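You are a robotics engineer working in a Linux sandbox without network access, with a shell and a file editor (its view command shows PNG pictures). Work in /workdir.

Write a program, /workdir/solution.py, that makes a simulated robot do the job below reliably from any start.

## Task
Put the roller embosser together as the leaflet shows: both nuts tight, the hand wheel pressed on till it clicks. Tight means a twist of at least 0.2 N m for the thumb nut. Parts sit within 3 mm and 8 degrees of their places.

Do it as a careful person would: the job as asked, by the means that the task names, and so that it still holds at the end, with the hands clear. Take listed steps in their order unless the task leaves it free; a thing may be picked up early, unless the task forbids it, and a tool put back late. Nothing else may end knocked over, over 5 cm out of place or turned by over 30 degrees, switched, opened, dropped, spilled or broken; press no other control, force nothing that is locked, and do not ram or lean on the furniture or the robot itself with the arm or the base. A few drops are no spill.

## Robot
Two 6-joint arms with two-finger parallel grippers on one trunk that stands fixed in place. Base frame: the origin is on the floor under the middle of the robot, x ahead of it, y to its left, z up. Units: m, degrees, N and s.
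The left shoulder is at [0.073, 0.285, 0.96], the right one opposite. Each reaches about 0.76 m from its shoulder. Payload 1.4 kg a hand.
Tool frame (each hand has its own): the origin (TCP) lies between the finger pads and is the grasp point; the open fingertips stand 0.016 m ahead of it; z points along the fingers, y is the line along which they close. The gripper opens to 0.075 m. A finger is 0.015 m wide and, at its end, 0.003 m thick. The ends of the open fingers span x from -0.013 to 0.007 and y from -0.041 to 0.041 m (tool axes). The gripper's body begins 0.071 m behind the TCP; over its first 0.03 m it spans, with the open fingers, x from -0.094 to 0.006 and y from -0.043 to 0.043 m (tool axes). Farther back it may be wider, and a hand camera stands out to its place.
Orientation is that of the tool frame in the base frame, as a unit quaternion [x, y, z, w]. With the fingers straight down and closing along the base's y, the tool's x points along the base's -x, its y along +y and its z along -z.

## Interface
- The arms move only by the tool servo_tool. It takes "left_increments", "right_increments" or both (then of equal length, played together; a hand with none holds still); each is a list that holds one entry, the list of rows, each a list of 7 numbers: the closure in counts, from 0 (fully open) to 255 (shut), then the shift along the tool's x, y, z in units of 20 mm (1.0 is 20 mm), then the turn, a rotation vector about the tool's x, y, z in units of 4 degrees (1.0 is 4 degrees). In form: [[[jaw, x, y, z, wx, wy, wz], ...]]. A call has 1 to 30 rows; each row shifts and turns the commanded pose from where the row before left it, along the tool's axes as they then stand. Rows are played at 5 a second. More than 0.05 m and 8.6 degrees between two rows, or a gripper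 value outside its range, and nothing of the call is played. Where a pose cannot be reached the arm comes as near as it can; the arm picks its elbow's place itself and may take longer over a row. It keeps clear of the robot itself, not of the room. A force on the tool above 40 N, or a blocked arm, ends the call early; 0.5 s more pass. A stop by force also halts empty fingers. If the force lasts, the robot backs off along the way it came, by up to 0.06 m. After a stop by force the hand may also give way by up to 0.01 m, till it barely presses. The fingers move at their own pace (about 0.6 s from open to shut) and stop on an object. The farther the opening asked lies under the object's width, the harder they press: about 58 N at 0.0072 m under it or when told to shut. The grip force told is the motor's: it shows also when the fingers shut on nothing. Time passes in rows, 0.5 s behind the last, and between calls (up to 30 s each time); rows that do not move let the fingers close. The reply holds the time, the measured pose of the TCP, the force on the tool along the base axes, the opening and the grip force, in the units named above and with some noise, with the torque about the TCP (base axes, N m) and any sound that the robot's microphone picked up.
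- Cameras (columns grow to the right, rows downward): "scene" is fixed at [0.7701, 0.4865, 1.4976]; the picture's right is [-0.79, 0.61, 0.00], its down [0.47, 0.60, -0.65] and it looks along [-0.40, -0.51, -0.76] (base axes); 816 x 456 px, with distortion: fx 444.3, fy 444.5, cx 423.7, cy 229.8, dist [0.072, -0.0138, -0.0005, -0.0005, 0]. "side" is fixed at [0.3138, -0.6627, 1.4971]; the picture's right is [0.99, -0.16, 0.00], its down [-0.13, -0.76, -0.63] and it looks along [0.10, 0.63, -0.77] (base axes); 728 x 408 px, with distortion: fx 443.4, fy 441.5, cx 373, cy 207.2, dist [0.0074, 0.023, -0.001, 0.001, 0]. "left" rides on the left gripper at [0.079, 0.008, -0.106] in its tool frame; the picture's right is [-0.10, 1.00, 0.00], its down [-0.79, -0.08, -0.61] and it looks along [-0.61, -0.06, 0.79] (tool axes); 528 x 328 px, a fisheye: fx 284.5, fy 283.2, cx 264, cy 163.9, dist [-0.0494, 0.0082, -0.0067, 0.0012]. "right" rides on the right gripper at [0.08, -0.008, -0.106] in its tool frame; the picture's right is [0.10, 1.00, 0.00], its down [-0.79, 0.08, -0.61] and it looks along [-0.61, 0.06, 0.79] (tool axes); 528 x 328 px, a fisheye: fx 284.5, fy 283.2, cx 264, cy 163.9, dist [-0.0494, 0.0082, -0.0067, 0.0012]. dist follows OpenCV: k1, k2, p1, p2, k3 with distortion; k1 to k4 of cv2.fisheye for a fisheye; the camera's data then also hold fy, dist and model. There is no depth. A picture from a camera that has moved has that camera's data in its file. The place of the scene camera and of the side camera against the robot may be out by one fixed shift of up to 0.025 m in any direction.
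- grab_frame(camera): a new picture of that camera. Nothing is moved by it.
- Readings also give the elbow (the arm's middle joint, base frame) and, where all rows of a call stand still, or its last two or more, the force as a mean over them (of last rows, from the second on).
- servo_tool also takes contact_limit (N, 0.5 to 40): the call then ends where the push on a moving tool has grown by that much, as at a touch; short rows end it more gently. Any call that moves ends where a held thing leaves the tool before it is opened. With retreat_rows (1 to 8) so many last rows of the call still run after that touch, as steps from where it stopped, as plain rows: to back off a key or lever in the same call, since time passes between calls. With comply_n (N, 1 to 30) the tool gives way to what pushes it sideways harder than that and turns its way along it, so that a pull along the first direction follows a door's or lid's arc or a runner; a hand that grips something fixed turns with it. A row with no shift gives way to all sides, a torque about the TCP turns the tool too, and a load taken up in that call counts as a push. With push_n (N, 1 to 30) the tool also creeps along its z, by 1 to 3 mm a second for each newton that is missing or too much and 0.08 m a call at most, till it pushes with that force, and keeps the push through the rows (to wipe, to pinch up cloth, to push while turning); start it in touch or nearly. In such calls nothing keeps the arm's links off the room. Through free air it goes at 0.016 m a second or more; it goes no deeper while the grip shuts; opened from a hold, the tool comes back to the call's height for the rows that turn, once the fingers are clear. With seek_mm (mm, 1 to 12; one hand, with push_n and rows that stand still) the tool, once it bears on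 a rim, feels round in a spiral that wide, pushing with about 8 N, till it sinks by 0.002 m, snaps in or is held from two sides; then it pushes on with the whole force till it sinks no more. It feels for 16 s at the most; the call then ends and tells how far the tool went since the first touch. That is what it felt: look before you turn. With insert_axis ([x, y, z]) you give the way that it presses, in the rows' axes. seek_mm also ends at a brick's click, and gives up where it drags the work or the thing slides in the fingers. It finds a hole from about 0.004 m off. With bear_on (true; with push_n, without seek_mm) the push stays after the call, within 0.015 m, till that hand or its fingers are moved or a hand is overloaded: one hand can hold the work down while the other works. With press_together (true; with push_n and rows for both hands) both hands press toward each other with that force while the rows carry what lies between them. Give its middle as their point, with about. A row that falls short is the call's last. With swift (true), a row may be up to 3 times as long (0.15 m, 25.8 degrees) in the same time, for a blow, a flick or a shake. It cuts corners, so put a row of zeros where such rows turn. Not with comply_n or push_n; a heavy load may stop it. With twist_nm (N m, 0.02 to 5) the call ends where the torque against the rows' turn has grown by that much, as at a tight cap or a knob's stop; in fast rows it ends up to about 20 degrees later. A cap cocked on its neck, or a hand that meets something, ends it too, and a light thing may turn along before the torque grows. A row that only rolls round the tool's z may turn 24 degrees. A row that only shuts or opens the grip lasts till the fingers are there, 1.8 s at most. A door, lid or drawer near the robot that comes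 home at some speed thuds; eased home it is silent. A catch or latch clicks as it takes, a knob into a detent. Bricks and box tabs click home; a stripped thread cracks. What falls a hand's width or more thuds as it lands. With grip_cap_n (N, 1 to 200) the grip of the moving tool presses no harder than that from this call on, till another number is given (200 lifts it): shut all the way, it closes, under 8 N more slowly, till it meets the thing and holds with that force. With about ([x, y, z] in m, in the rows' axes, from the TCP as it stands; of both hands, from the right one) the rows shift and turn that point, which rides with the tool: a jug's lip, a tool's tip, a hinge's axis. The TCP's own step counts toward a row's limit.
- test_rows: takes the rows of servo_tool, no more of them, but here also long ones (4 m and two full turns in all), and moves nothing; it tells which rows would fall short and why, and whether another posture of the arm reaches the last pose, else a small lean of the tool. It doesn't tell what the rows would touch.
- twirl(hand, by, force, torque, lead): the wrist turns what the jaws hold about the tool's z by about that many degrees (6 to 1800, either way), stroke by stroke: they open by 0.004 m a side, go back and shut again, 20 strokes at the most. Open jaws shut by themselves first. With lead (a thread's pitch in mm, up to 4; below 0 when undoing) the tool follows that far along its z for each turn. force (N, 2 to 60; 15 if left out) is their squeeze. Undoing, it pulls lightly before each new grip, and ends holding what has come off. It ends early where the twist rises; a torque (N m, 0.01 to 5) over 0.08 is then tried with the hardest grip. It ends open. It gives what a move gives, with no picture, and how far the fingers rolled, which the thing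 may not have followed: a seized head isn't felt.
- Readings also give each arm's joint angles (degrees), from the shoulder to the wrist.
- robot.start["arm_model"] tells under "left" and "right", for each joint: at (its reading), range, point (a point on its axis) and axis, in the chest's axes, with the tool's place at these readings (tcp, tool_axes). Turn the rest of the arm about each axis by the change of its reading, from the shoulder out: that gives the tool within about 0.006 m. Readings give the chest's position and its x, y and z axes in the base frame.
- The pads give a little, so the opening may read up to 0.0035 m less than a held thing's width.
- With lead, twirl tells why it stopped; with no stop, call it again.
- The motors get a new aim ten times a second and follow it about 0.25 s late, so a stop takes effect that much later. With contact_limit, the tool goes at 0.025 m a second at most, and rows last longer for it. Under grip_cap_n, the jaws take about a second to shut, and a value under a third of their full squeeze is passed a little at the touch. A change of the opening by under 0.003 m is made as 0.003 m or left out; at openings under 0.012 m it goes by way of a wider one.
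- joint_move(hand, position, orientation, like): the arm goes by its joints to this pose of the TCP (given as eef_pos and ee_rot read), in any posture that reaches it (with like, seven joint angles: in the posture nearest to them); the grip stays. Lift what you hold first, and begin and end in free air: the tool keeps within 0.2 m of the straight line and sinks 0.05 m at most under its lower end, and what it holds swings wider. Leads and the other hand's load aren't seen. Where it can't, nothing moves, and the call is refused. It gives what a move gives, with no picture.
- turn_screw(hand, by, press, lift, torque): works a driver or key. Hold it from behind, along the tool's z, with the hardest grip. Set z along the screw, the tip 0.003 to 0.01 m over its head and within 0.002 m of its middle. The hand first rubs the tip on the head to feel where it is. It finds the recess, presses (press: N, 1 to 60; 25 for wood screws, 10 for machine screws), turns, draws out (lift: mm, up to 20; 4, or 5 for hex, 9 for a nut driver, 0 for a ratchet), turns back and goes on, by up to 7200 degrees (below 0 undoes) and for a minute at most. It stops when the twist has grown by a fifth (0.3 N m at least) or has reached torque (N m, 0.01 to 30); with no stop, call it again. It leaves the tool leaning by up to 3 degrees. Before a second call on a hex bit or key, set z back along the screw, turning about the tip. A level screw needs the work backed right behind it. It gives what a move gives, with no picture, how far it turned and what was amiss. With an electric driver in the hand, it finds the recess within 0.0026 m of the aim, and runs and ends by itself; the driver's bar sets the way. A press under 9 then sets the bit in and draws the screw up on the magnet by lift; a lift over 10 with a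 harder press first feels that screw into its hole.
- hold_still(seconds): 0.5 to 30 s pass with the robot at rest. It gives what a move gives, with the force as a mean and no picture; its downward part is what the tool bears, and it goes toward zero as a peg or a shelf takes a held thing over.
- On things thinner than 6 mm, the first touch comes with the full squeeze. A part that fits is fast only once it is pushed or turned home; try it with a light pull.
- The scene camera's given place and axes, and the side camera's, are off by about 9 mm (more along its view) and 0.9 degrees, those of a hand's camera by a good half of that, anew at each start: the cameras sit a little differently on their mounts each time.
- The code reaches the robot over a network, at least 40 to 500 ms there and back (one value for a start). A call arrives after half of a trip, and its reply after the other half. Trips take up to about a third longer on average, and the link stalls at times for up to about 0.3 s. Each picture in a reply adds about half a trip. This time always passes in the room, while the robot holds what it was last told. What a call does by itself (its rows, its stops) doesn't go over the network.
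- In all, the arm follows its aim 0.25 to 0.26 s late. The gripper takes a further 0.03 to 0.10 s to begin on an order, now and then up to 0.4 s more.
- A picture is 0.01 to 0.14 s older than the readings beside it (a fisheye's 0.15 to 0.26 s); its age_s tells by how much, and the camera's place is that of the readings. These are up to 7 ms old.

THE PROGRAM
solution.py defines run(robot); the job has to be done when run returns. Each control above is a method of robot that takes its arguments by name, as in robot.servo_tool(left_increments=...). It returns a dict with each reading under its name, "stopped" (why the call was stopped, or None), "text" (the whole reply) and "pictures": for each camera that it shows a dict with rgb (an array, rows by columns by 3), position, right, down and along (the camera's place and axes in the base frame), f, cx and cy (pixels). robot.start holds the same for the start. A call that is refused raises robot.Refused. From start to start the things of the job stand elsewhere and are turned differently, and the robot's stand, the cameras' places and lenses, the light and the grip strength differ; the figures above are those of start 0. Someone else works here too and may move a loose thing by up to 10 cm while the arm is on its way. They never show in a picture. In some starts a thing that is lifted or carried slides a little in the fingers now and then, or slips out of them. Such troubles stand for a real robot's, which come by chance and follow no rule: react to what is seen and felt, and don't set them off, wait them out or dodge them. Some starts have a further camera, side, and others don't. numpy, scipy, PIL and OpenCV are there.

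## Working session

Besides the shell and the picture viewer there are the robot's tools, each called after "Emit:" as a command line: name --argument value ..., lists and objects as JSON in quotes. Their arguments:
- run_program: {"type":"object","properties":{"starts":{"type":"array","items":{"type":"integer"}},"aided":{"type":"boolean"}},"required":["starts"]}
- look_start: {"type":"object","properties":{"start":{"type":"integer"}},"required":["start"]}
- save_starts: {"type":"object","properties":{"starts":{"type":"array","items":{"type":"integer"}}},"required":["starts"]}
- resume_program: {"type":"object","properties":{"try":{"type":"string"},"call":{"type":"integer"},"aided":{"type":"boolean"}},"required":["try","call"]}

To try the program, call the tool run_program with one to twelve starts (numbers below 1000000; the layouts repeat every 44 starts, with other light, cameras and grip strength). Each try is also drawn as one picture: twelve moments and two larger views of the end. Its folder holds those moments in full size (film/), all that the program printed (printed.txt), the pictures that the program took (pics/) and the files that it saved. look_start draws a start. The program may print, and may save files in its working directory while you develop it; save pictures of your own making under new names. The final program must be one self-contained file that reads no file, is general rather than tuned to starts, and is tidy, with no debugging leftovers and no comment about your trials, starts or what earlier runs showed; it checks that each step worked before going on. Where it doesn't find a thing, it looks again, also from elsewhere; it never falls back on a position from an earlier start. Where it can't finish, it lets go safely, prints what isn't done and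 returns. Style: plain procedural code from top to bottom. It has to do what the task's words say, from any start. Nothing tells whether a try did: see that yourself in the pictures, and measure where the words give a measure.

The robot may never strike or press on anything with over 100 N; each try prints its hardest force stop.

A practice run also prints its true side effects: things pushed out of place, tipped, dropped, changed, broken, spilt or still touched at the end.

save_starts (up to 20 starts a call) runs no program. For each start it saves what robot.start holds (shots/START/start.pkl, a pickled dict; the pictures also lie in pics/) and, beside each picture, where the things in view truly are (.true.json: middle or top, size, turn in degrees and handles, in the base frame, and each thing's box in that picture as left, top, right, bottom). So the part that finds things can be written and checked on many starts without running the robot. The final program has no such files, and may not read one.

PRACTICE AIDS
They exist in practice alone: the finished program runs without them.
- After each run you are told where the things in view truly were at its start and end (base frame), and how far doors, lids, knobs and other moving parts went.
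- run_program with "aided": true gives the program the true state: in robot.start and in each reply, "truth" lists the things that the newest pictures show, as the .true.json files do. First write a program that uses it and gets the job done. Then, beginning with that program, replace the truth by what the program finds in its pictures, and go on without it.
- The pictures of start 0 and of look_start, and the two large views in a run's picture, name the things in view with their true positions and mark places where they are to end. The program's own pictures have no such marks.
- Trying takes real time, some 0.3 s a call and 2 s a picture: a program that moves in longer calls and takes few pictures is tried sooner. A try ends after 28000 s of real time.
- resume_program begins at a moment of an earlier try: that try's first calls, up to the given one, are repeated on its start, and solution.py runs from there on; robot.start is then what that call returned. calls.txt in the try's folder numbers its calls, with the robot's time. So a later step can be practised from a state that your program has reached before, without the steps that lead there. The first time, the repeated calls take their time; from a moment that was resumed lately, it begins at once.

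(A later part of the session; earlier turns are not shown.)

```bash
cd /workdir; cat src/k_plan.py
```

```text
# ---------------------------------------------------------------- planning how to take a part and where to put it

def seat(kind, name, y, z, x=0.0, turned=np.eye(4)):
    return {"kind": kind, "name": name, "pose": shift(x * MM, y * MM, z * MM) @ turned}


def pair(kind, name, z, turned=np.eye(4)):
    return [seat(kind, name, AXIS_Y, z, x, turned) for x in (-SLOT_X, SLOT_X)]


# The parts' places in the frame, in the leaflet's order.
SEATS = (pair("half", "lower half bearing", SILL + 7) + [seat("rubber", "rubber roller", AXIS_Y, SILL + 14)]
         + pair("double", "double bearing", SILL + 29) + [seat("flower", "flower roller", AXIS_Y, SILL + 44)]
         + pair("half", "upper half bearing", SILL + 51, turn(X, 180)) + pair("pad", "spring pad", SILL + 64)
         + [seat("bridge", "top bridge", AXIS_Y, POST_TOP + 3)]
         + [seat("nut", "thumb nut", AXIS_Y + s * STUD_Y, POST_TOP + 11, s * SLOT_X) for s in (-1, 1)]
         + [seat("feed", "feed plate", FEED_Y, FEED_TOP + 5.5), seat("wheel", "hand wheel", AXIS_Y, SILL + 14, 104)])
SLIDERS = ("half", "double", "pad")
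SMALL = SLIDERS + ("nut",)
HALF_TURNS = [np.eye(4), turn(Z, 180)]
ALL_HALF_TURNS = HALF_TURNS + [turn(X, 180), turn(Y, 180)]
ROLLS = [turn(X, angle) for angle in range(0, 360, 10)]
# The turns after which a part is the same as before.
SYMMETRIES = {"half": HALF_TURNS, "double": ALL_HALF_TURNS, "pad": ALL_HALF_TURNS, "bridge": HALF_TURNS, "feed": HALF_TURNS,
              "rubber": ROLLS, "flower": ROLLS, "wheel": ROLLS, "nut": [turn(Z, angle) for angle in range(0, 360, 15)]}
# These parts look the same from both sides, but go on one way round.
TURNED_OVER = {"nut": turn(X, 180), "wheel": turn(Z, 180)}
LOOK_ALIKES = dict(SYMMETRIES, **{kind: SYMMETRIES[kind] + [one @ over for one in SYMMETRIES[kind]] for kind, over in TURNED_OVER.items()})


def patch(*boxes):
    """Points a millimetre apart on flat boxes."""
    return np.vstack([np.stack(np.meshgrid(*[spaced(*sorted(span), 1) for span in np.reshape(box, (3, 2))]), -1).reshape(-1, 3) for box in boxes])


def pinches(axis, width, lobes, anchors, depths, least, angles=range(0, 360, 10), extra=0.0):
    """Grasps across an axis, with an anchor so far before the TCP, whose fingers cover the least area (mm2) of each lobe."""
    closing, first, found = np.eye(3)[axis], Z if axis < 2 else X, []
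    for angle in angles:
        along = -spin(np.radians(angle) * closing) @ first
        for sign in (1, -1):
            axes = np.transpose([np.cross(sign * closing, along), sign * closing, along])
            for anchor in anchors:
                for aside, depth in [(aside, depth) for aside in (0, -4) for depth in depths]:
                    tcp = anchor - axes @ (aside, 0, depth)
                    x, _, z = np.transpose((np.vstack(lobes) - tcp) @ axes)
                    covered = (z < 14.5) & (x < 5.5) & (x > np.interp(-z, -FINGER[:, 0], FINGER[:, 1]) + 1)
                    area = min(part.sum() for part in np.split(covered, len(lobes)))
                    if area >= least:
                        cost = extra + 12 * np.sqrt(least / area) + 0.3 * abs(aside) + 0.08 * np.linalg.norm(anchor)
                        found.append((pose(axes, tcp * MM), width * MM, cost, axis))
    return found


def slider_grasps(height, upper, lower):
    top, middle = height / 2, [np.zeros(3)]
    face = patch((0, 0, -5.5, 5.5, lower - top, top - upper), *[(0, 0, t * 5.5, t * 16, -top, top) for t in (-1, 1)])
    depths = (5, 9, 12, 15, 19) if height > 20 else (5, 8, 10, 11.5, 13, 14.5)
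    return (pinches(0, 19, [face], middle, depths, 40)
            + pinches(1, 32, [patch((s * 6.5, s * 9.5, 0, 0, -top, top)) for s in (-1, 1)], middle, depths, 5, extra=8)
            + [grasp for s in (-1, 1) for grasp in pinches(1, 32, [patch((s * 6.5, s * 9.5, 0, 0, -top, top))], [s * 8 * X], (6, 10), 22, extra=30)]
            + pinches(2, height, [patch((-9.5, 9.5, t * 5.5, t * 11, 0, 0)) for t in (-1, 1)], middle, (5, 8, 10), 8, extra=5))


def make_grasps(kind):
    """The grasps of a kind of part: poses of the tool in its frame, widths, costs and closing axes."""
    from_above, middle = range(-50, 51, 10), [np.zeros(3)]
    if kind in SLIDERS:
        found = slider_grasps(*{"half": (14, 5, 0), "double": (30, 5, 5), "pad": (12, 0, 0)}[kind])
    elif kind in ROLLERS:
        found = pinches(1, 30, [patch((-49, 49, 0, 0, -1.5, 1.5))], np.outer((0, -15, 15, -28, 28), X), (8.5, 10.5), 30, from_above)
    elif kind == "bridge":
        found = pinches(1, 24, [patch((-66, 66, 0, 0, -3, 3))], np.outer((0, -25, 25, -50, 50), X), (9, 11, 12.5, 14, 14.7, 15.5), 10, from_above)
        found += pinches(0, 24, [patch((80, 80, 13, 30, -3, 3))], [np.array([80, 22.5, 0])], (11, 12.5, 14), 15, from_above, 30)
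        found += pinches(0, 24, [patch((80, 80, -13, -30, -3, 3))], [np.array([80, -22.5, 0])], (11, 12.5, 14), 15, from_above, 30)
    elif kind == "feed":
        found = pinches(1, 44, [patch((-66, 66, 0, 0, -5.5, -1.5))], np.outer((0, -20, 20), X) - 3.5 * Z, (8, 10, 12), 25, from_above)
        found += pinches(0, 3, [patch((48.5, 48.5, -22, 22, -1.5, 5.5))], np.outer((-12, 12), Y) + (48.5, 0, 2), (11, 12.5, 14), 20, from_above)
    elif kind == "nut":
        found = pinches(1, 26, [patch((-1.5, 1.5, 0, 0, -5, 5))], middle, (9, 11, 12, 13.5), 12)
        found += pinches(2, 10, [patch((-9, 9, -9, 9, 0, 0))], middle, (10, 14), 40, [90], 5)
    else:
        found = pinches(1, 48, [patch((-7, 7, 0, 0, -1.5, 1.5))], middle, (5, 9, 12, 14), 16, range(-60, 61, 10))
        found += pinches(0, 14, [patch((0, 0, -17, 17, -17, 17))], middle, (10, 18), 60, [0], 5)
    return dict(zip(("poses", "widths", "costs", "axes"), map(np.array, zip(*found))))


def rise_past(pieces, points, direction, margin):
    """How far the points have to move in a direction to be past the convex pieces, grown by the margin, for good."""
    planes, starts = np.vstack(pieces), np.cumsum([0] + [len(piece) for piece in pieces[:-1]])
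    slope = planes[:, :3] @ direction
    slope[np.abs(slope) < 1e-6] = 1e-6
    where = (margin - planes[:, 3:] - planes[:, :3] @ points.T) / slope[:, None]
    leave = np.minimum.reduceat(np.where(slope[:, None] > 0, where, np.inf), starts)
    enter = np.maximum.reduceat(np.where(slope[:, None] < 0, where, -np.inf), starts)
    return leave[enter < leave].max(initial=-1.0)


def needed_rise(tool, opening, things, direction, margin):
    """How far the gripper has to be drawn back in a direction to be clear of the things from there on."""
    gripper, rises = gripper_shape(opening), [-1.0]
    for thing in things:
        local = inverse(thing["pose"]) @ tool
        points, corners, way = apply(local, gripper["points"]), thing["shape"]["corners"], direction @ thing["pose"][:3, :3]
        low, high = corners.min(0) - 0.03, corners.max(0) + 0.03
        near = ((points > low) & (points < high)).all(1)
        if near.any():
            rises.append(rise_past(thing["shape"]["pieces"], points[near], way, margin))
            if thing["kind"] not in ("ground", "leaflet", "stand"):
                edges = apply(inverse(local), thing["shape"]["points"][::2])
                rises.append(rise_past(gripper["pieces"], edges[np.abs(edges[:, 1]) < 0.07], -direction @ tool[:3, :3], margin))
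    return max(rises)


# The gripper's outermost points: those of a finger, which move with it, and those of the body and the camera.
FINGER_POINTS = np.array([(6, 0, 16), (-4.7, 0, 16), (6, 2.6, 16), (-4.7, 2.6, 16), (-13.2, 2, 8), (-12, 8, -12), (-45, 7, -26), (-94, 10, -42)]) * MM
BODY_POINTS = np.array([(x, y, z) for x, half_width, z in ((-96, 48, -56), (8, 48, -56), (98, 22, -92)) for y in (-half_width, 0, half_width)]) * MM
LEAST_GAP = {"bridge": 0.2 * MM, "nut": 0.8 * MM}
# How far a part may be left to fall or slide into its place, and onto the mat.
MOST_DROP, MOST_DROP_ON_MAT = {"half": 18 * MM, "double": 12 * MM, "pad": 6 * MM, "rubber": 3 * MM, "flower": 3 * MM}, 5 * MM
REGRASP_COST = 45
# The last stretch to a grasp runs along the fingers.
APPROACH = 0.018
# Turns of the tool against a grasp (degrees). A part squares itself in closing fingers, and falls flat where it is let go tipped.
SQUARE = [(0, 0, 0)]
ASKEW = [(a, 0, b) for a in (0, 12, -12, 24, -24) for b in (0, 12, -12, 24, -24)]
TIPPED = [(0, a, 0) for a in (0, 12, -12, 24, -24)]


def outer_points(tools, openings):
    """For each tool pose and opening, the gripper's outermost points."""
    finger = FINGER_POINTS + np.multiply.outer(openings, Y / 2)[:, None]
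    points = np.hstack([finger, finger * (1, -1, 1), np.tile(BODY_POINTS, (len(tools), 1, 1))])
    return points @ tools[:, :3, :3].transpose(0, 2, 1) + tools[:, None, :3, 3]


def touching(points, things):
    """Which sets of points have one inside one of the things."""
    found = np.zeros(len(points), bool)
    if len(points):
        low, high = points.min((0, 1)), points.max((0, 1))
        for thing in things:
            corners = apply(thing["pose"], thing["shape"]["corners"])
            if (corners.min(0) < high).all() and (corners.max(0) > low).all():
                near = ((points > corners.min(0)) & (points < corners.max(0))).all(2) & ~found[:, None]
                found[np.nonzero(near)[0][distance_to(thing["shape"]["pieces"], apply(inverse(thing["pose"]), points[near])) < 0]] = True
    return found


def reach_costs(cell, tools, delicate=False, approach=None):
    """For each arm and tool pose, a cost that grows with the tilt, near the joints' ends and where the arm has failed before."""
    costs, tilts = [], np.degrees(np.arccos(np.clip(-tools[:, 2, 2], -1, 1)))
    for arm in cell["arms"]:
        room = joint_room(arm, tools)
        if approach is not None:
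            room = np.minimum(room, joint_room(arm, approach @ tools) + 3)
        close = np.maximum(0.15 - np.hypot(*(tools[:, :2, 3] - arm["shoulder"][:2]).T), 0)
        roll = np.abs(np.degrees(joints_at(arm, tools)[:, 4:])) @ (0.05, 0.03)
        failures = sum((np.linalg.norm(tools[:, :2, 3] - one[:2, 3], axis=1) < 0.03) & ((tools[:, :3, :3] * one[:3, :3]).sum((1, 2)) > 2.88)
                       for one in arm["shunned"])
        costs.append(np.where(room > 0, 0.2 * np.maximum(9 - room, 0) ** 2 + 1000 * close + roll + 25 * failures, np.inf))
    return np.array(costs) + 0.005 * tilts ** 2 + 0.02 * delicate * np.maximum(tilts - 15, 0) ** 2


def hover_pose(tool):
    return shift(z=0.022) @ tool @ shift(z=-APPROACH)


def obstacles(cell, thing):
    """What the hand has to keep clear of when it handles a part. The leaflet can only stand behind a small part."""
    behind = apply(inverse(cell["mat"]["pose"]) @ thing["pose"], thing["shape"]["corners"])[:, 0].max() - LEAFLET_ON_MAT[0, 3]
    leaflet = make_thing("leaflet", cell["mat"]["pose"] @ shift(max(behind, 0) * (thing["kind"] in SMALL)) @ LEAFLET_ON_MAT)
    return [other for other in cell["things"] + [cell["rests"], cell["rim"], leaflet] if other is not thing]


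def station(cell, thing, where, role, skews=SQUARE):
    """A pose where a part is taken, laid down or seated, with the costs of that by arm, variant (symmetry and skew) and grasp."""
    kind = thing["kind"]
    if kind not in cell["grasps"]:
        cell["grasps"][kind] = make_grasps(kind)
    grasps, symmetries = cell["grasps"][kind], np.array(SYMMETRIES[kind] * len(skews))
    skews = np.repeat(skews, len(SYMMETRIES[kind]), axis=0)
    turns = np.array([nudged(np.eye(4), np.r_[0, 0, 0, np.radians(skew)], 0.01 * Z) for skew in skews])
    poses, sizes = where @ symmetries, np.linalg.norm(skews, axis=1)
    usable, approach = np.einsum("vi,gij,vj->vg", poses[:, 2, :3], grasps["poses"][:, :3, :3], turns[:, :3, 2]) < -0.55, None
    if role == "seat":
        usable &= grasps["axes"] == (0 if kind in SLIDERS + ("feed",) else 1)
        entry = entry_rise(kind, inverse(cell["frame"]["pose"]) @ where)
        approach = shift(*(entry + 7 * MM) * cell["frame"]["pose"][:3, :3] @ guide_axes(kind)[:, 2])
    variant, grasp = np.nonzero(usable)
    tools = poses[variant] @ grasps["poses"][grasp] @ turns[variant]
    drops = {"take": 0 * sizes, "lay": MOST_DROP_ON_MAT + 0.2 * MM * sizes, "seat": 0 * sizes + MOST_DROP.get(kind, 0)}[role]
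    points = outer_points(tools, grasps["widths"][grasp] + 5 * MM) + drops[variant, None, None] * Z
    free = ~touching(points, [cell["ground"], STAND] + obstacles(cell, thing))
    costs = np.full((2,) + usable.shape, np.inf, np.float32)
    variant, grasp, reach = variant[free], grasp[free], reach_costs(cell, tools[free], role == "seat" and kind in SMALL, approach)
    costs[:, variant, grasp] = reach + grasps["costs"][grasp] / 2 + sizes[variant]
    return {"role": role, "poses": poses, "symmetries": symmetries, "turns": turns, "sizes": sizes, "drops": drops,
            "costs": costs, "best": costs.min(1), "checked": {}}


def check_grasp(cell, thing, place, variant, grasp):
    """Raises the cost of a grasp at a station by what stands in its way, and notes how it is done. Returns the rise in cost."""
    kind, grasps, others = thing["kind"], cell["grasps"][thing["kind"]], obstacles(cell, thing)
    tool, width = place["poses"][variant] @ grasps["poses"][grasp] @ place["turns"][variant], grasps["widths"][grasp]
    held, rise, extra = tool @ inverse(grasps["poses"][grasp]), 0.0, np.inf
    way = cell["frame"]["pose"][:3, 0] if (kind, place["role"]) == ("wheel", "seat") else Z
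    if place["role"] == "take":
        for side, margin, cost in ((7, 3, 0), (4.5, 2, 6), (3, 0.8, 20)):
            opening = min(width + (2 * side + 0.45 * place["sizes"][variant]) * MM, 0.074)
            if (needed_rise(tool, opening, [cell["ground"]], Z, LEAST_GAP.get(kind, 1.2 * MM)) <= 0
                    and needed_rise(tool, opening, others, -tool[:3, 2], margin * MM) <= 0):
                eye = apply(hover_pose(tool), cell["arms"][0]["mount"][:3, 3] * (1, 0, 1))
                extra = cost + 40 * blocked(STAND["shape"]["pieces"], thing["pose"][None, :3, 3] - 0.015 * X, eye)[0]
                break
    else:
        opening = width + (5 if place["role"] == "seat" else 12) * MM
        rise = max(needed_rise(tool, opening, others + [cell["ground"]], way, 1.5 * MM), needed_rise(tool, width, others, way, 1.5 * MM), 0)
        if place["role"] == "lay":
            rise = max(rise, cell["mat"]["pose"][2, 3] - apply(held, thing["shape"]["corners"])[:, 2].min())
        if rise <= place["drops"][variant]:
            extra = 700 * rise
    passed = (tool, tool @ shift(z=-APPROACH) if place["role"] == "take" else shift(*0.055 * way[:2]) @ tool)
    if extra < np.inf and any(needed_rise(one, opening, [STAND], Z, 0.01) > 0 for one in passed):
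        extra = np.inf
    place["checked"][variant, grasp] = {"opening": opening, "rise": rise, "held": held, "pose": place["poses"][variant],
                                        "symmetry": place["symmetries"][variant], "skew": place["turns"][variant]}
    place["costs"][:, variant, grasp] += extra
    place["best"][:, grasp] = place["costs"][:, :, grasp].min(1)
    return extra


def cheapest_way(start, stages, goal):
    """The cheapest series of moves from the start by way of up to two stages: its cost, and for each move its ends, arm and grasp."""
    arriving, onward = [goal["best"]], []
    if stages:
        laying, taking = [np.array([stage[end]["best"] for stage in stages]) for end in (0, 1)]
        for _ in range(2):
            onward.append((taking + arriving[-1]).min((1, 2)) + REGRASP_COST)
            arriving.append((laying + onward[-1][:, None, None]).min(0))
    totals = [(start["best"] + table).min() for table in arriving]
    moves, here = [], start
    for level in range(int(np.argmin(totals)), -1, -1):
        arm, grasp = np.unravel_index((here["best"] + arriving[level]).argmin(), here["best"].shape)
        there, following = stages[np.argmin(laying[:, arm, grasp] + onward[level - 1])] if level else (goal, None)
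        moves.append((here, there, arm, grasp))
        here = following
    return min(totals), moves


def first_move(cell, thing, start, stages, goal, bound=np.inf):
    """The first move on the cheapest way all of whose grasps are free of obstacles, or None if that costs more than the bound."""
    for _ in range(1500):
        cost, moves = cheapest_way(start, stages, goal)
        if cost >= bound:
            break
        ends = [(place, place["costs"][arm, :, grasp].argmin(), grasp) for here, there, arm, grasp in moves for place in (here, there)]
        if not any(end[1:] not in end[0]["checked"] and check_grasp(cell, thing, *end) > 2 for end in ends):
            (_, there, arm, grasp), grasps = moves[0], cell["grasps"][thing["kind"]]
            taking, release = [place["checked"][variant, grasp] for place, variant, _ in ends[:2]]
            return {"cost": cost, "moves": len(moves), "thing": thing, "arm": cell["arms"][arm], "final": there["role"] == "seat", "release": release,
                    "grasp": grasps["poses"][grasp], "width": grasps["widths"][grasp], **{key: taking[key] for key in ("opening", "symmetry", "skew")}}
    return None


def room_on_mat(cell, things):
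    """For each spot of the grid, how far it is from the things; tall things count as nearer."""
    room = np.full(GRID.shape[:2], np.inf)
    for thing in things:
        points = apply(inverse(cell["mat"]["pose"]) @ thing["pose"], thing["shape"]["skin"])
        for height in (-1, 0.02, 0.04, 0.08):
            free = np.ones(GRID.shape[:2], np.uint8)
            free[grid_places(points[points[:, 2] > height])] = 0
            room = np.minimum(room, 4 * MM * cv2.distanceTransform(free, cv2.DIST_L2, 5) - 0.6 * max(height, 0))
    return room


def grid_places(points):
    """The rows and columns of the grid's spots nearest to points given on the mat."""
    places = ((points[..., :2] - GRID[0, 0, :2]) / (4 * MM)).round().astype(int)
    return tuple(np.moveaxis(np.clip(places, 0, np.array(GRID.shape[:2]) - 1), -1, 0))


def useful_lies(kind):
    """The ways of lying from which a part can go on toward its place."""
    return [lie for lie, _ in LIES[kind] if lie is UPRIGHT or kind == "half" and lie is not ON_END]


def resting_places(cell, thing, lies, avoid=()):
    """Poses in which the part can lie on the mat: for each lie, heading and arm, one that it reaches well and that has room round it."""
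    kind, mat, found = thing["kind"], cell["mat"]["pose"], []
    room = room_on_mat(cell, cell["things"] + [cell["rests"]] + list(avoid))
    spots = GRID[::3, ::3][(np.abs(GRID[::3, ::3, :2]) < (MAT_HALF - 30) * MM).all(2)]
    distances = [np.abs(np.linalg.norm((apply(mat, spots) - arm["shoulder"])[:, :2], axis=1) - 0.31) for arm in cell["arms"]]
    for lie in lies:
        for yaw in range(0, 360 if kind == "wheel" or lie is ON_SIDE else 180, 20):
            outline_points = spots[:, None] + apply(turn(Z, yaw) @ lie, thing["shape"]["points"][::12])
            crowding = 4 * np.maximum(0.03 - room[grid_places(outline_points)].min(1), 0)
            crowding += 2 * np.maximum(np.abs(outline_points[..., :2]) - MAT_HALF * MM, 0).max((1, 2))
            for distance in distances:
                best = np.argmin(distance + crowding + (crowding > 0.1))
                found.append(resting(cell, kind, mat @ shift(*spots[best]) @ turn(Z, yaw) @ lie))
    return found


def plan_move(cell, things, where):
    """The next move of whichever of the parts is most easily brought to a pose in the frame, or None."""
    kind, best = things[0]["kind"], None
    goal, useful, every = station(cell, things[0], where, "seat"), useful_lies(kind), [lie for lie, _ in LIES[kind]]
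    for taking, lies, laying, good_enough in ((SQUARE, [], None, 55), (ASKEW, [], None, 70), (ASKEW, useful, SQUARE, 130),
                                              (ASKEW, useful, TIPPED, 260), (ASKEW, every, TIPPED, np.inf)):
        places = resting_places(cell, things[0], lies) if lies and kind not in ROLLERS else []
        stages = [(station(cell, things[0], place, "lay", laying if kind in SMALL else SQUARE), station(cell, things[0], place, "take")) for place in places]
        for thing in things:
            start = station(cell, thing, thing["pose"], "take", taking if kind in SMALL + ("bridge",) else SQUARE)
            best = first_move(cell, thing, start, stages, goal, best["cost"] if best else np.inf) or best
        if best and best["cost"] < good_enough:
            break
    return best


def plan_aside(cell, thing, avoid):
    """A move of a part to a free spot that is clear of the things to be avoided, or None."""
    kind, best = thing["kind"], None
    start = station(cell, thing, thing["pose"], "take", ASKEW if kind in SMALL else SQUARE)
    for lies in (useful_lies(kind), [lie for lie, _ in LIES[kind]]):
        for place in [] if best else resting_places(cell, thing, lies, avoid):
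            goal = station(cell, thing, place, "lay", TIPPED if kind in SMALL else SQUARE)
            best = first_move(cell, thing, start, [], goal, best["cost"] if best else np.inf) or best
    return best


def plan_return(cell, arm):
    """How to lay the held part down again: where it was taken if that is easy with the present grip, else on a free spot."""
    thing, back, side = arm["held"], arm["way back"], int(arm is cell["arms"][1])
    kind, grasp = thing["kind"], inverse(arm["in hand"])
    on_table = back["pose"][2, 3] < cell["mat"]["pose"][2, 3] + 0.03
    if kind in ROLLERS or on_table and reach_costs(cell, (back["held"] @ grasp)[None])[side, 0] < 12:
        return back
    as_held = dict(cell, grasps={kind: {"poses": grasp[None], "widths": np.array([arm["width"]]), "costs": np.zeros(1)}})
    places = [station(as_held, thing, place, "lay", TIPPED) for place in resting_places(cell, thing, useful_lies(kind))]
    costs = np.array([place["costs"][side, :, 0] for place in places])
    for k, variant in zip(*np.unravel_index(np.argsort(costs, None)[:40], costs.shape)):
        if costs[k, variant] < np.inf and check_grasp(as_held, thing, places[k], variant, 0) < np.inf:
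            return places[k]["checked"][variant, 0]
    return back
```

```bash
cd /workdir; cat src/l_handle.py src/m_frame.py
```

```text
# ---------------------------------------------------------------- taking a part and setting it down

# A held part's blurred outline makes it seem nearer to the camera by this much.
SEEN_NEARER = 1.1 * MM


def advance(cell, arm, tool, speed=0.08, share=1.0, **options):
    """Moves the command by what lies between the tool and a pose, so that the arm's present lag is made up for."""
    step = share * gap(arm["read"], reading_for(arm, tool))
    return play(cell, [(arm, line(arm["aim"], nudged(arm["aim"], step), speed))], **options)


def settle_at(cell, arm, tool, tolerance=0.8 * MM, tries=3):
    for _ in range(tries):
        distance, angle = apart(tool_now(arm), tool)
        if distance > tolerance or angle > 0.8:
            advance(cell, arm, tool, share=0.85)


def refit(cell, view, thing):
    """Fits a loose part to a close view. Returns whether it is still about there."""
    kind, guesses, others = thing["kind"], [], [other for other in cell["things"] if other is not thing]
    align(cell, view, thing)
    study_colours(cell, view, thing)
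    for look_alike in [np.eye(4)] + [turn(X, 180)] * (kind == "half"):
        guess = make_thing(kind, thing["pose"] @ look_alike, spread_of((3.5 * MM, 3.5 * MM, 1.5 * MM), (1.5, 1.5, 6 if kind in SLIDERS else 1.5)))
        search_thing([view], guess, others)
        settle(cell, [view], guess, others, (4, 3, 2))
        guesses.append(guess)
    if (thing["unsure"] or max(guess["support"] for guess in guesses) < LEAST_SUPPORT[kind] + 0.12) and SHAPES[kind]["radius"] < 0.04:
        turns = [pose(cell["mat"]["pose"][:3, :3]) @ one for one in orientations(kind)]
        guesses += filter(None, [fit_at(cell, [view], [evidence(view, kind)], kind, thing["pose"][:3, 3], turns, others, 0.014)])
    best = max(guesses, key=merit)
    appraise([view], best, others)
    if kind == "half":
        best["pose"] = with_groove(view, best["pose"], thing["pose"])
    else:
        best["pose"] = min((best["pose"] @ same for same in LOOK_ALIKES[kind]), key=lambda one: apart(one, thing["pose"])[1])
    there = borne_out(best, not thing["unsure"])
    thing.update(pose=best["pose"], support=best["support"], unsure=False)
    return there


def edges_from(cell, arm, tool, thing):
    """The edges of a thing that the hand's camera would show with the tool at this pose."""
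    view = dict(cell["blank view"], arm=arm, camera=tool @ arm["mount"], opening=arm["asked"])
    return edges_of(view, thing, *visible_outline(view, thing, cell["things"]))


def go_to_see(cell, arm, thing, ways, earlier=()):
    """Takes the hand to a new side from which its camera shows well where a thing is along these directions."""
    choices = []
    for aside in range(-90, 91, 30):
        for tilt in (10, 30):
            tool, cost = viewpoint(cell, arm, thing["pose"][:3, 3], 0.16 + thing["shape"]["radius"], aside, tilt)
            edges, camera = edges_from(cell, arm, tool, thing), tool @ arm["mount"]
            shown = (edges["length"] @ np.abs(edges["slope"] @ (ways @ camera[:3, :3]).T)).min() * MM
            repeats = sum(apart(camera, other["camera"])[1] < 25 for other in earlier)
            choices.append((np.log(shown + 1) - 0.01 * cost - 0.002 * apart(tool_now(arm), tool)[1] - 2 * repeats, tool))
    travel(cell, arm, max(choices, key=lambda choice: choice[0])[1])


def grasp_pose(plan):
    """The planned grasp on the part as it is now known."""
    return plan["thing"]["pose"] @ plan["symmetry"] @ plan["grasp"] @ plan["skew"]


def hover_over(cell, plan):
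    """Brings the open fingers over the part and looks at it, first from elsewhere if it is hidden from there. Returns whether it is there."""
    arm, thing = plan["arm"], plan["thing"]
    park(cell, other_arm(cell, arm))
    arm["asked"] = max(plan["opening"], 0.04)
    screened = not thing["seat"] and edges_from(cell, arm, hover_pose(grasp_pose(plan)), thing)["length"].sum() < 130
    if screened:
        go_to_see(cell, arm, thing, np.array([X, Y]))
        if not refit(cell, take_view(cell, arm), thing):
            return False
    travel(cell, arm, hover_pose(grasp_pose(plan)))
    if thing["seat"]:
        return look_at_frame(cell, arm)["frame seen"]
    if screened:
        align(cell, take_view(cell, arm))
    return screened or refit(cell, take_view(cell, arm), thing)


def take(cell, plan):
    """Closes the fingers on the part and lifts it. Returns whether it is in the hand."""
    arm, thing, tool = plan["arm"], plan["thing"], grasp_pose(plan)
    arm["asked"] = plan["opening"]
    advance(cell, arm, tool @ shift(z=-APPROACH))
    settle_at(cell, arm, tool @ shift(z=-APPROACH), 1.2 * MM, 2)
    advance(cell, arm, tool)
    settle_at(cell, arm, tool, 1.2 * MM, 1)
    set_opening(cell, arm, 0.0)
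    if not grips(arm, plan["width"]):
        thing.update(unsure=True, misses=thing["misses"] + 1)
        arm["shunned"].append(tool)
        let_go(cell, arm, plan["opening"], -APPROACH * tool[:3, 2])
        return False
    arm["in hand"] = arm["as taken"] = squared_up(inverse(tool_now(arm)) @ thing["pose"] @ plan["symmetry"], inverse(plan["grasp"]))
    arm["way back"] = {"held": tool_now(arm) @ arm["in hand"], "pose": thing["pose"], "rise": 0.0, "opening": plan["opening"]}
    arm["held"], arm["width"] = thing, plan["width"]
    thing.update(seat=None, misses=0)
    advance(cell, arm, shift(z=0.03) @ tool_now(arm))
    return True


def squared_up(in_hand, planned):
    """The pose in the hand that the closing fingers leave: as planned, but for what can slide between flat pads."""
    return nudged(planned, gap(planned, in_hand) * (1, 0, 1, 0, 1, 0))


def let_go(cell, arm, opening, away):
    """Opens the fingers, draws the hand back so far, and raises it clear of everything."""
    arm["held"] = None
    set_opening(cell, arm, opening)
    back = shift(*away) @ tool_now(arm)
    way = [reading_for(arm, tool) for tool in (back, shift(z=needed_lift(cell, arm, back)) @ back)]
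    way = [nudged(arm["aim"], gap(arm["read"], reading)) for reading in way]
    play(cell, [(arm, line(arm["aim"], way[0], 0.06) + line(way[0], way[1], 0.12))])


def move_frame(cell, where):
    """Notes a new pose of the frame, with all that is in it."""
    for thing in cell["things"]:
        if thing["seat"]:
            thing["pose"] = where @ thing["seat"]["pose"]
    cell["frame"]["pose"] = where


def fit_held(cell, view):
    """Fits the pose in the hand of what the hand holds: as it was taken, or slid in the fingers if that fits clearly better."""
    arm = view["arm"]
    tool, guesses = tool_now(arm), []
    others = [thing for thing in cell["things"] if thing is not arm["held"]]
    swivel = 1.2 if arm["held"]["kind"] in SMALL else 4
    for slide in (1, 3.5):
        spread = spread_of(np.array([1.5 * slide, 0.6, 1.2 * slide]) * MM, (1.2, swivel * slide, 1.2), tool[:3, :3])
        guess = make_thing(arm["held"]["kind"], tool @ arm["in hand"], spread)
        guess["expected"] = tool @ arm["as taken"]
        search_thing([view], guess, others)
        adjust([view], [guess], (4, 3, 3, 2, 2), others)
        guesses.append(guess)
    slid = merit(guesses[1]) > 1.5 * max(merit(guesses[0]), 0) + 15
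    best = guesses[1] if slid else guesses[0]
    if best["seen"] > 80:
        arm["in hand"] = inverse(tool) @ shift(*SEEN_NEARER * unit((best["pose"] - view["camera"])[:3, 3])) @ best["pose"]
        arm["as taken"] = arm["in hand"] if slid else arm["as taken"]
    arm["held"].update(pose=tool @ arm["in hand"], support=best["support"], seen=best["seen"])


def set_down(cell, arm, release=None):
    """Lays the held part down as planned or, without a plan or if the arm doesn't get there, where that is easy."""
    for release in (release, None):
        release = release or plan_return(cell, arm)
        thing, end = arm["held"], shift(z=release["rise"]) @ release["held"]
        if travel(cell, arm, shift(z=0.02) @ end @ inverse(arm["in hand"])):
            break
    view = take_view(cell, arm)
    align(cell, view, thing)
    fit_held(cell, view)
    settle_at(cell, arm, shift(z=0.008) @ end @ inverse(arm["in hand"]), 1.5 * MM)
    advance(cell, arm, shift(z=-2.5 * MM) @ end @ inverse(arm["in hand"]), 0.03)
    let_go(cell, arm, release["opening"], -0.025 * tool_now(arm)[:3, 2])
    thing["pose"], thing["unsure"] = release["pose"], apart(release["pose"], release["held"])[1] > 5


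def look_for(cell, thing):
    """Forgets where a part was and looks for it, beginning there."""
    forget(cell, thing)
    search(cell, thing["kind"], thing["pose"][:3, 3] * (1, 1, 0) + cell["mat"]["pose"][2, 3] * Z)


def pick_up(cell, plan):
    """Looks at the part, and takes it if it lies as planned. Returns whether it is in the hand."""
    thing, before = plan["thing"], plan["thing"]["pose"]
    there = hover_over(cell, plan)
    distance, angle = apart(before, thing["pose"])
    if there and distance < 0.008 and angle < 10 and take(cell, plan):
        return True
    if not there or thing["misses"] > 1 and not thing["seat"]:
        cell["mirages"] += [before[:3, 3], thing["pose"][:3, 3]]
        look_for(cell, thing)
    return False


def recover(cell, plan):
    """After a slip: raises the empty hand and looks for the part."""
    let_go(cell, plan["arm"], plan["opening"], 0.02 * Z)
    look_for(cell, plan["thing"])


def lay_aside(cell, thing, avoid):
    """Moves a part to a free spot that is clear of the things to be avoided."""
    for _ in range(4):
        plan = among(thing, cell["things"]) and plan_aside(cell, thing, avoid)
        try:
            if plan and pick_up(cell, plan):
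                set_down(cell, plan["arm"], plan["release"])
                return
        except Slip:
            recover(cell, plan)


def make_room(cell, thing):
    """Moves the nearest loose part, if it may be in the hand's way, to about half the frame's length from this one."""
    points = apply(thing["pose"], thing["shape"]["points"])
    gaps = [(distance_to(other["shape"]["pieces"], apply(inverse(other["pose"]), points)).min(), other)
            for other in loose_parts(cell) if other is not thing]
    for room, other in sorted(gaps, key=lambda pair: pair[0])[:1]:
        if room < 0.06:
            lay_aside(cell, other, [make_thing("frame", shift(*thing["pose"][:3, 3]) @ pose(cell["mat"]["pose"][:3, :3]))])


def look_at_frame(cell, arm):
    """Takes a view and fits the frame, the hand's place and the pose of what it holds. Returns the view."""
    view = take_view(cell, arm)
    frame = make_thing("frame", cell["frame"]["pose"], spread_of((2.5 * MM, 2.5 * MM, 0.01 * MM), (0.01, 0.01, 1)))
    others = [thing for thing in cell["things"] if thing is not cell["frame"]]
    view["camera"] = tool_now(arm) @ arm["mount"]
    frame = fit_camera(view, [frame], others, (4, 3, 3, 2, 2), 0.38)[0]
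    view["frame seen"] = frame["support"] > LEAST_SUPPORT["frame"] or frame["seen"] < 150
    cell["frame"]["support"] = frame["support"]
    if view["frame seen"]:
        move_frame(cell, frame["pose"])
        arm["beyond"] = gap(true_tool(arm, arm["read"]), view["camera"] @ inverse(arm["mount"]))
    view["camera"] = tool_now(arm) @ arm["mount"]
    if arm["held"]:
        fit_held(cell, view)
    return view


# ---------------------------------------------------------------- sliding the frame to where both hands reach it

WORK_SPOT, WORK_YAWS = np.array([0.39, 0.0]), (122, 114, 107)
# With its aim this far above the grasp, the soft arm bears a good half of the frame's weight.
EASING = 0.024


def clamp_fits(cell, where, spare):
    """Whether the hand wheel can be pressed with the frame at this pose or that much nearer to the robot."""
    return all(clamp_costs(cell, shift(-nearer) @ where).min() < 20 for nearer in (0, spare))


def working_place(cell):
    """The pose for the frame: near the robot, with room to turn there, and with its back to the right arm."""
    spots = apply(cell["mat"]["pose"], [(x * MM, y * MM, 0) for x in range(-100, 53, 8) for y in range(-128, 129, 16)])
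    costs = (((spots[:, :2] - WORK_SPOT) / (0.06, 0.1)) ** 2).sum(1) + 9 * (spots[:, 0] < WORK_SPOT[0] - 0.008)
    for thing in cell["things"] + [cell["rests"]]:
        if thing is not cell["frame"] and not thing["seat"]:
            points = apply(thing["pose"], thing["shape"]["points"][::6])
            room = np.linalg.norm(spots[:, None, :2] - points[:, :2], axis=2).min(1) - np.linalg.norm(BASE_HALF)
            costs += np.minimum((np.maximum(0.05 - room, 0) / 0.025) ** 4, 0.7 if thing["kind"] in SMALL else np.inf)
    ranked = sorted((cost + 0.02 * (WORK_YAWS[0] - yaw), k, yaw) for k, cost in enumerate(costs) for yaw in WORK_YAWS)
    places = [shift(*spots[k]) @ turn(Z, yaw) for _, k, yaw in ranked[:120]]
    return next((place for spare in (0.015, 0.006) for place in places if clamp_fits(cell, place, spare)), places[0])


def frame_path(start, end):
    """Poses of the frame while it first slides and then turns."""
    step = gap(start, end) * (1, 1, 0, 0, 0, 1)
    slides, turns = int(np.linalg.norm(step[:3]) / 0.009) + 1, int(np.degrees(abs(step[5])) / 4.5) + 1
    shares = [(k / slides, 0) for k in range(slides)] + [(1, k / turns) for k in range(turns)] + [(1, 1)]
    return np.array([nudged(start, step * np.repeat(share, 3)) for share in shares])


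def in_the_way(thing, path):
    points = apply(thing["pose"], thing["shape"]["points"][::6])
    gaps = [np.linalg.norm(np.maximum(np.abs(apply(inverse(one), points)[:, :2]) - BASE_HALF, 0), axis=1).min() for one in path]
    return min(gaps) < min(0.02, gaps[0] - 0.003) or gaps[-1] < 0.025


def frame_grasps(cell):
    """Grasps on the frame's tall posts, or on its bridge once that is screwed on, with their widths and openings."""
    frame = [make_thing("frame", np.eye(4))] + [make_thing(thing["kind"], thing["seat"]["pose"]) for thing in cell["things"] if thing["seat"]]
    found, holds = [], [((x, AXIS_Y + y, 74), closing, width) for x in (-SLOT_X, SLOT_X) for y, closing, width in ((-STUD_Y, X, 12), (STUD_Y, X, 12), (0, Y, 60))]
    if sum(thing["kind"] == "nut" for thing in frame) == 2:
        holds = [((x, AXIS_Y, POST_TOP + 10), Y, 24) for x in (-40, 40)]
    for middle, axis, width in holds:
        for tilt in range(-40, 41, 10):
            for closing in (axis, -axis):
                along = -spin(np.radians(tilt) * closing) @ Z
                tool = pose(np.transpose([np.cross(closing, along), closing, along]), np.array(middle) * MM) @ shift(4 * MM)
                opening = min((width + 22) * MM, 0.075)
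                clear = needed_rise(tool, opening, frame, -along, 4 * MM) <= 0 and needed_rise(tool, width * MM, frame[1:], -along, -0.5 * MM) <= 0
                if clear and outer_points(tool[None], [opening])[0, :, 2].min() > 0.052:
                    found.append((tool, width * MM, opening))
    return found


def plan_drag(cell, path):
    """The arm and grasp that take the frame farthest along its path, and the part of the path that they manage."""
    grasps, choices = frame_grasps(cell), []
    if not grasps:
        return None
    tools = path @ np.array([grasp for grasp, _, _ in grasps])[:, None]
    all_costs = reach_costs(cell, tools.reshape(-1, 4, 4)).reshape(2, len(grasps), -1)
    for arm, arm_costs in zip(cell["arms"], all_costs):
        for grasp, costs in zip(grasps, arm_costs):
            count = np.argmax(np.r_[costs > 22, True])
            if count:
                choices.append((count - 0.1 * costs[:count].max() - 0.1 * costs[0], count, arm, grasp))
    best = None
    for mark, count, arm, (grasp, width, opening) in sorted(choices, key=lambda choice: -choice[0]):
        if best and mark <= best["mark"]:
            break
        free = next((k for k in range(0, count, 3) if needed_rise(path[k] @ grasp, opening, [STAND, cell["leaflet"]], Z, 0.022) > 0), count + 2) - 2
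        if free > 1 and (not best or mark - count + free > best["mark"]):
            best = {"mark": mark - count + free, "path": path[:free], "thing": cell["frame"], "arm": arm, "grasp": grasp,
                    "width": width, "opening": opening, "symmetry": np.eye(4), "skew": np.eye(4)}
    return best


def drag(cell, plan):
    """Takes hold of the frame, lifts that end off the mat, slides it along the planned path and lets it go."""
    arm, frame = plan["arm"], cell["frame"]
    settle_at(cell, arm, grasp_pose(plan) @ shift(z=-0.04), 2 * MM, 1)
    advance(cell, arm, grasp_pose(plan))
    set_opening(cell, arm, 0.0)
    if grips(arm, plan["width"]):
        in_hand, sag = inverse(tool_now(arm)) @ frame["pose"], gap(arm["read"], arm["aim"])
        tools = [one @ inverse(in_hand) for one in frame_path(frame["pose"], plan["path"][-1])]
        way = [shift(z=EASING) @ nudged(reading_for(arm, tool), sag) for tool in tools]
        moving = play(cell, [(arm, line(arm["aim"], way[0], 0.06) + way + way[-1:])])
        for _ in range(3):
            behind = gap(tool_now(arm) @ in_hand, plan["path"][-1]) * (1, 1, 0, 0, 0, 1)
            if moving and (np.linalg.norm(behind[:2]) > 8 * MM or abs(behind[5]) > np.radians(3)):
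                pivot = (arm["aim"] @ in_hand)[:3, 3]
                moving = play(cell, [(arm, line(arm["aim"], nudged(arm["aim"], 0.8 * behind, pivot), 0.05))])
        rested = tool_now(arm) @ in_hand
        move_frame(cell, shift(*rested[:2, 3], frame["pose"][2, 3]) @ turn(Z, heading(rested[:3, 0])))
        play(cell, [(arm, line(arm["aim"], nudged(reading_for(arm, frame["pose"] @ inverse(in_hand)), sag), 0.04))])
    let_go(cell, arm, plan["opening"], -0.05 * tool_now(arm)[:3, 2])


def fit_frame(cell, view, doubt):
    """Fits the frame, which may be so far (m) from where it was. Returns whether the view bears it out."""
    guess = make_thing("frame", cell["frame"]["pose"], spread_of((doubt, doubt, 0.01 * MM), (0.01, 0.01, 500 * doubt)))
    others = [thing for thing in cell["things"] if thing is not cell["frame"]]
    search_thing([view], guess, others)
    adjust([view], [guess], (5, 4, 3, 3, 2, 2), others)
    if guess["support"] > LEAST_SUPPORT["frame"]:
        move_frame(cell, guess["pose"])
    return guess["support"] > LEAST_SUPPORT["frame"]


def find_frame(cell):
    """Looks at the frame, and searches for it if it isn't there."""
    frame = cell["frame"]
    spot = apply(frame["pose"], 0.04 * Z)
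    view = view_of(cell, best_viewer(cell, spot), spot, 0.25)
    align(cell, view, frame)
    if not fit_frame(cell, view, 0.008):
        built = [thing for thing in cell["things"] if thing is frame or thing["seat"]]
        cell["things"] = [thing for thing in cell["things"] if not (thing is frame or thing["seat"])]
        found = the_frame(cell, frame["pose"][:3, 3])
        forget(cell, found)
        cell["things"] += built
        move_frame(cell, found["pose"])


def clear_path(cell, path):
    """Lays aside the small parts that are in the frame's way, also those that turn up there meanwhile."""
    ghosts, handled = [make_thing("frame", one) for one in path[::-6]], []
    for _ in range(10):
        waiting = [thing for thing in loose_parts(cell) if thing["kind"] in SMALL and in_the_way(thing, path) and not among(thing, handled)]
        if waiting:
            handled.append(waiting[0])
            lay_aside(cell, waiting[0], ghosts)


def bring_frame(cell):
    """Slides and turns the frame to its working place, unless it is there."""
    goal, frame = working_place(cell), cell["frame"]
    for _ in range(8):
        distance, angle = apart(frame["pose"], goal)
        if distance < 0.022 and angle < 7 and clamp_fits(cell, frame["pose"], 0.006):
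            return
        path = frame_path(frame["pose"], goal)
        clear_path(cell, path)
        plan = plan_drag(cell, path)
        if not plan:
            return
        arm = plan["arm"]
        park(cell, other_arm(cell, arm))
        arm["asked"] = plan["opening"]
        travel(cell, arm, grasp_pose(plan) @ shift(z=-0.06))
        if look_at_frame(cell, arm)["frame seen"]:
            drag(cell, plan)
        find_frame(cell)
```

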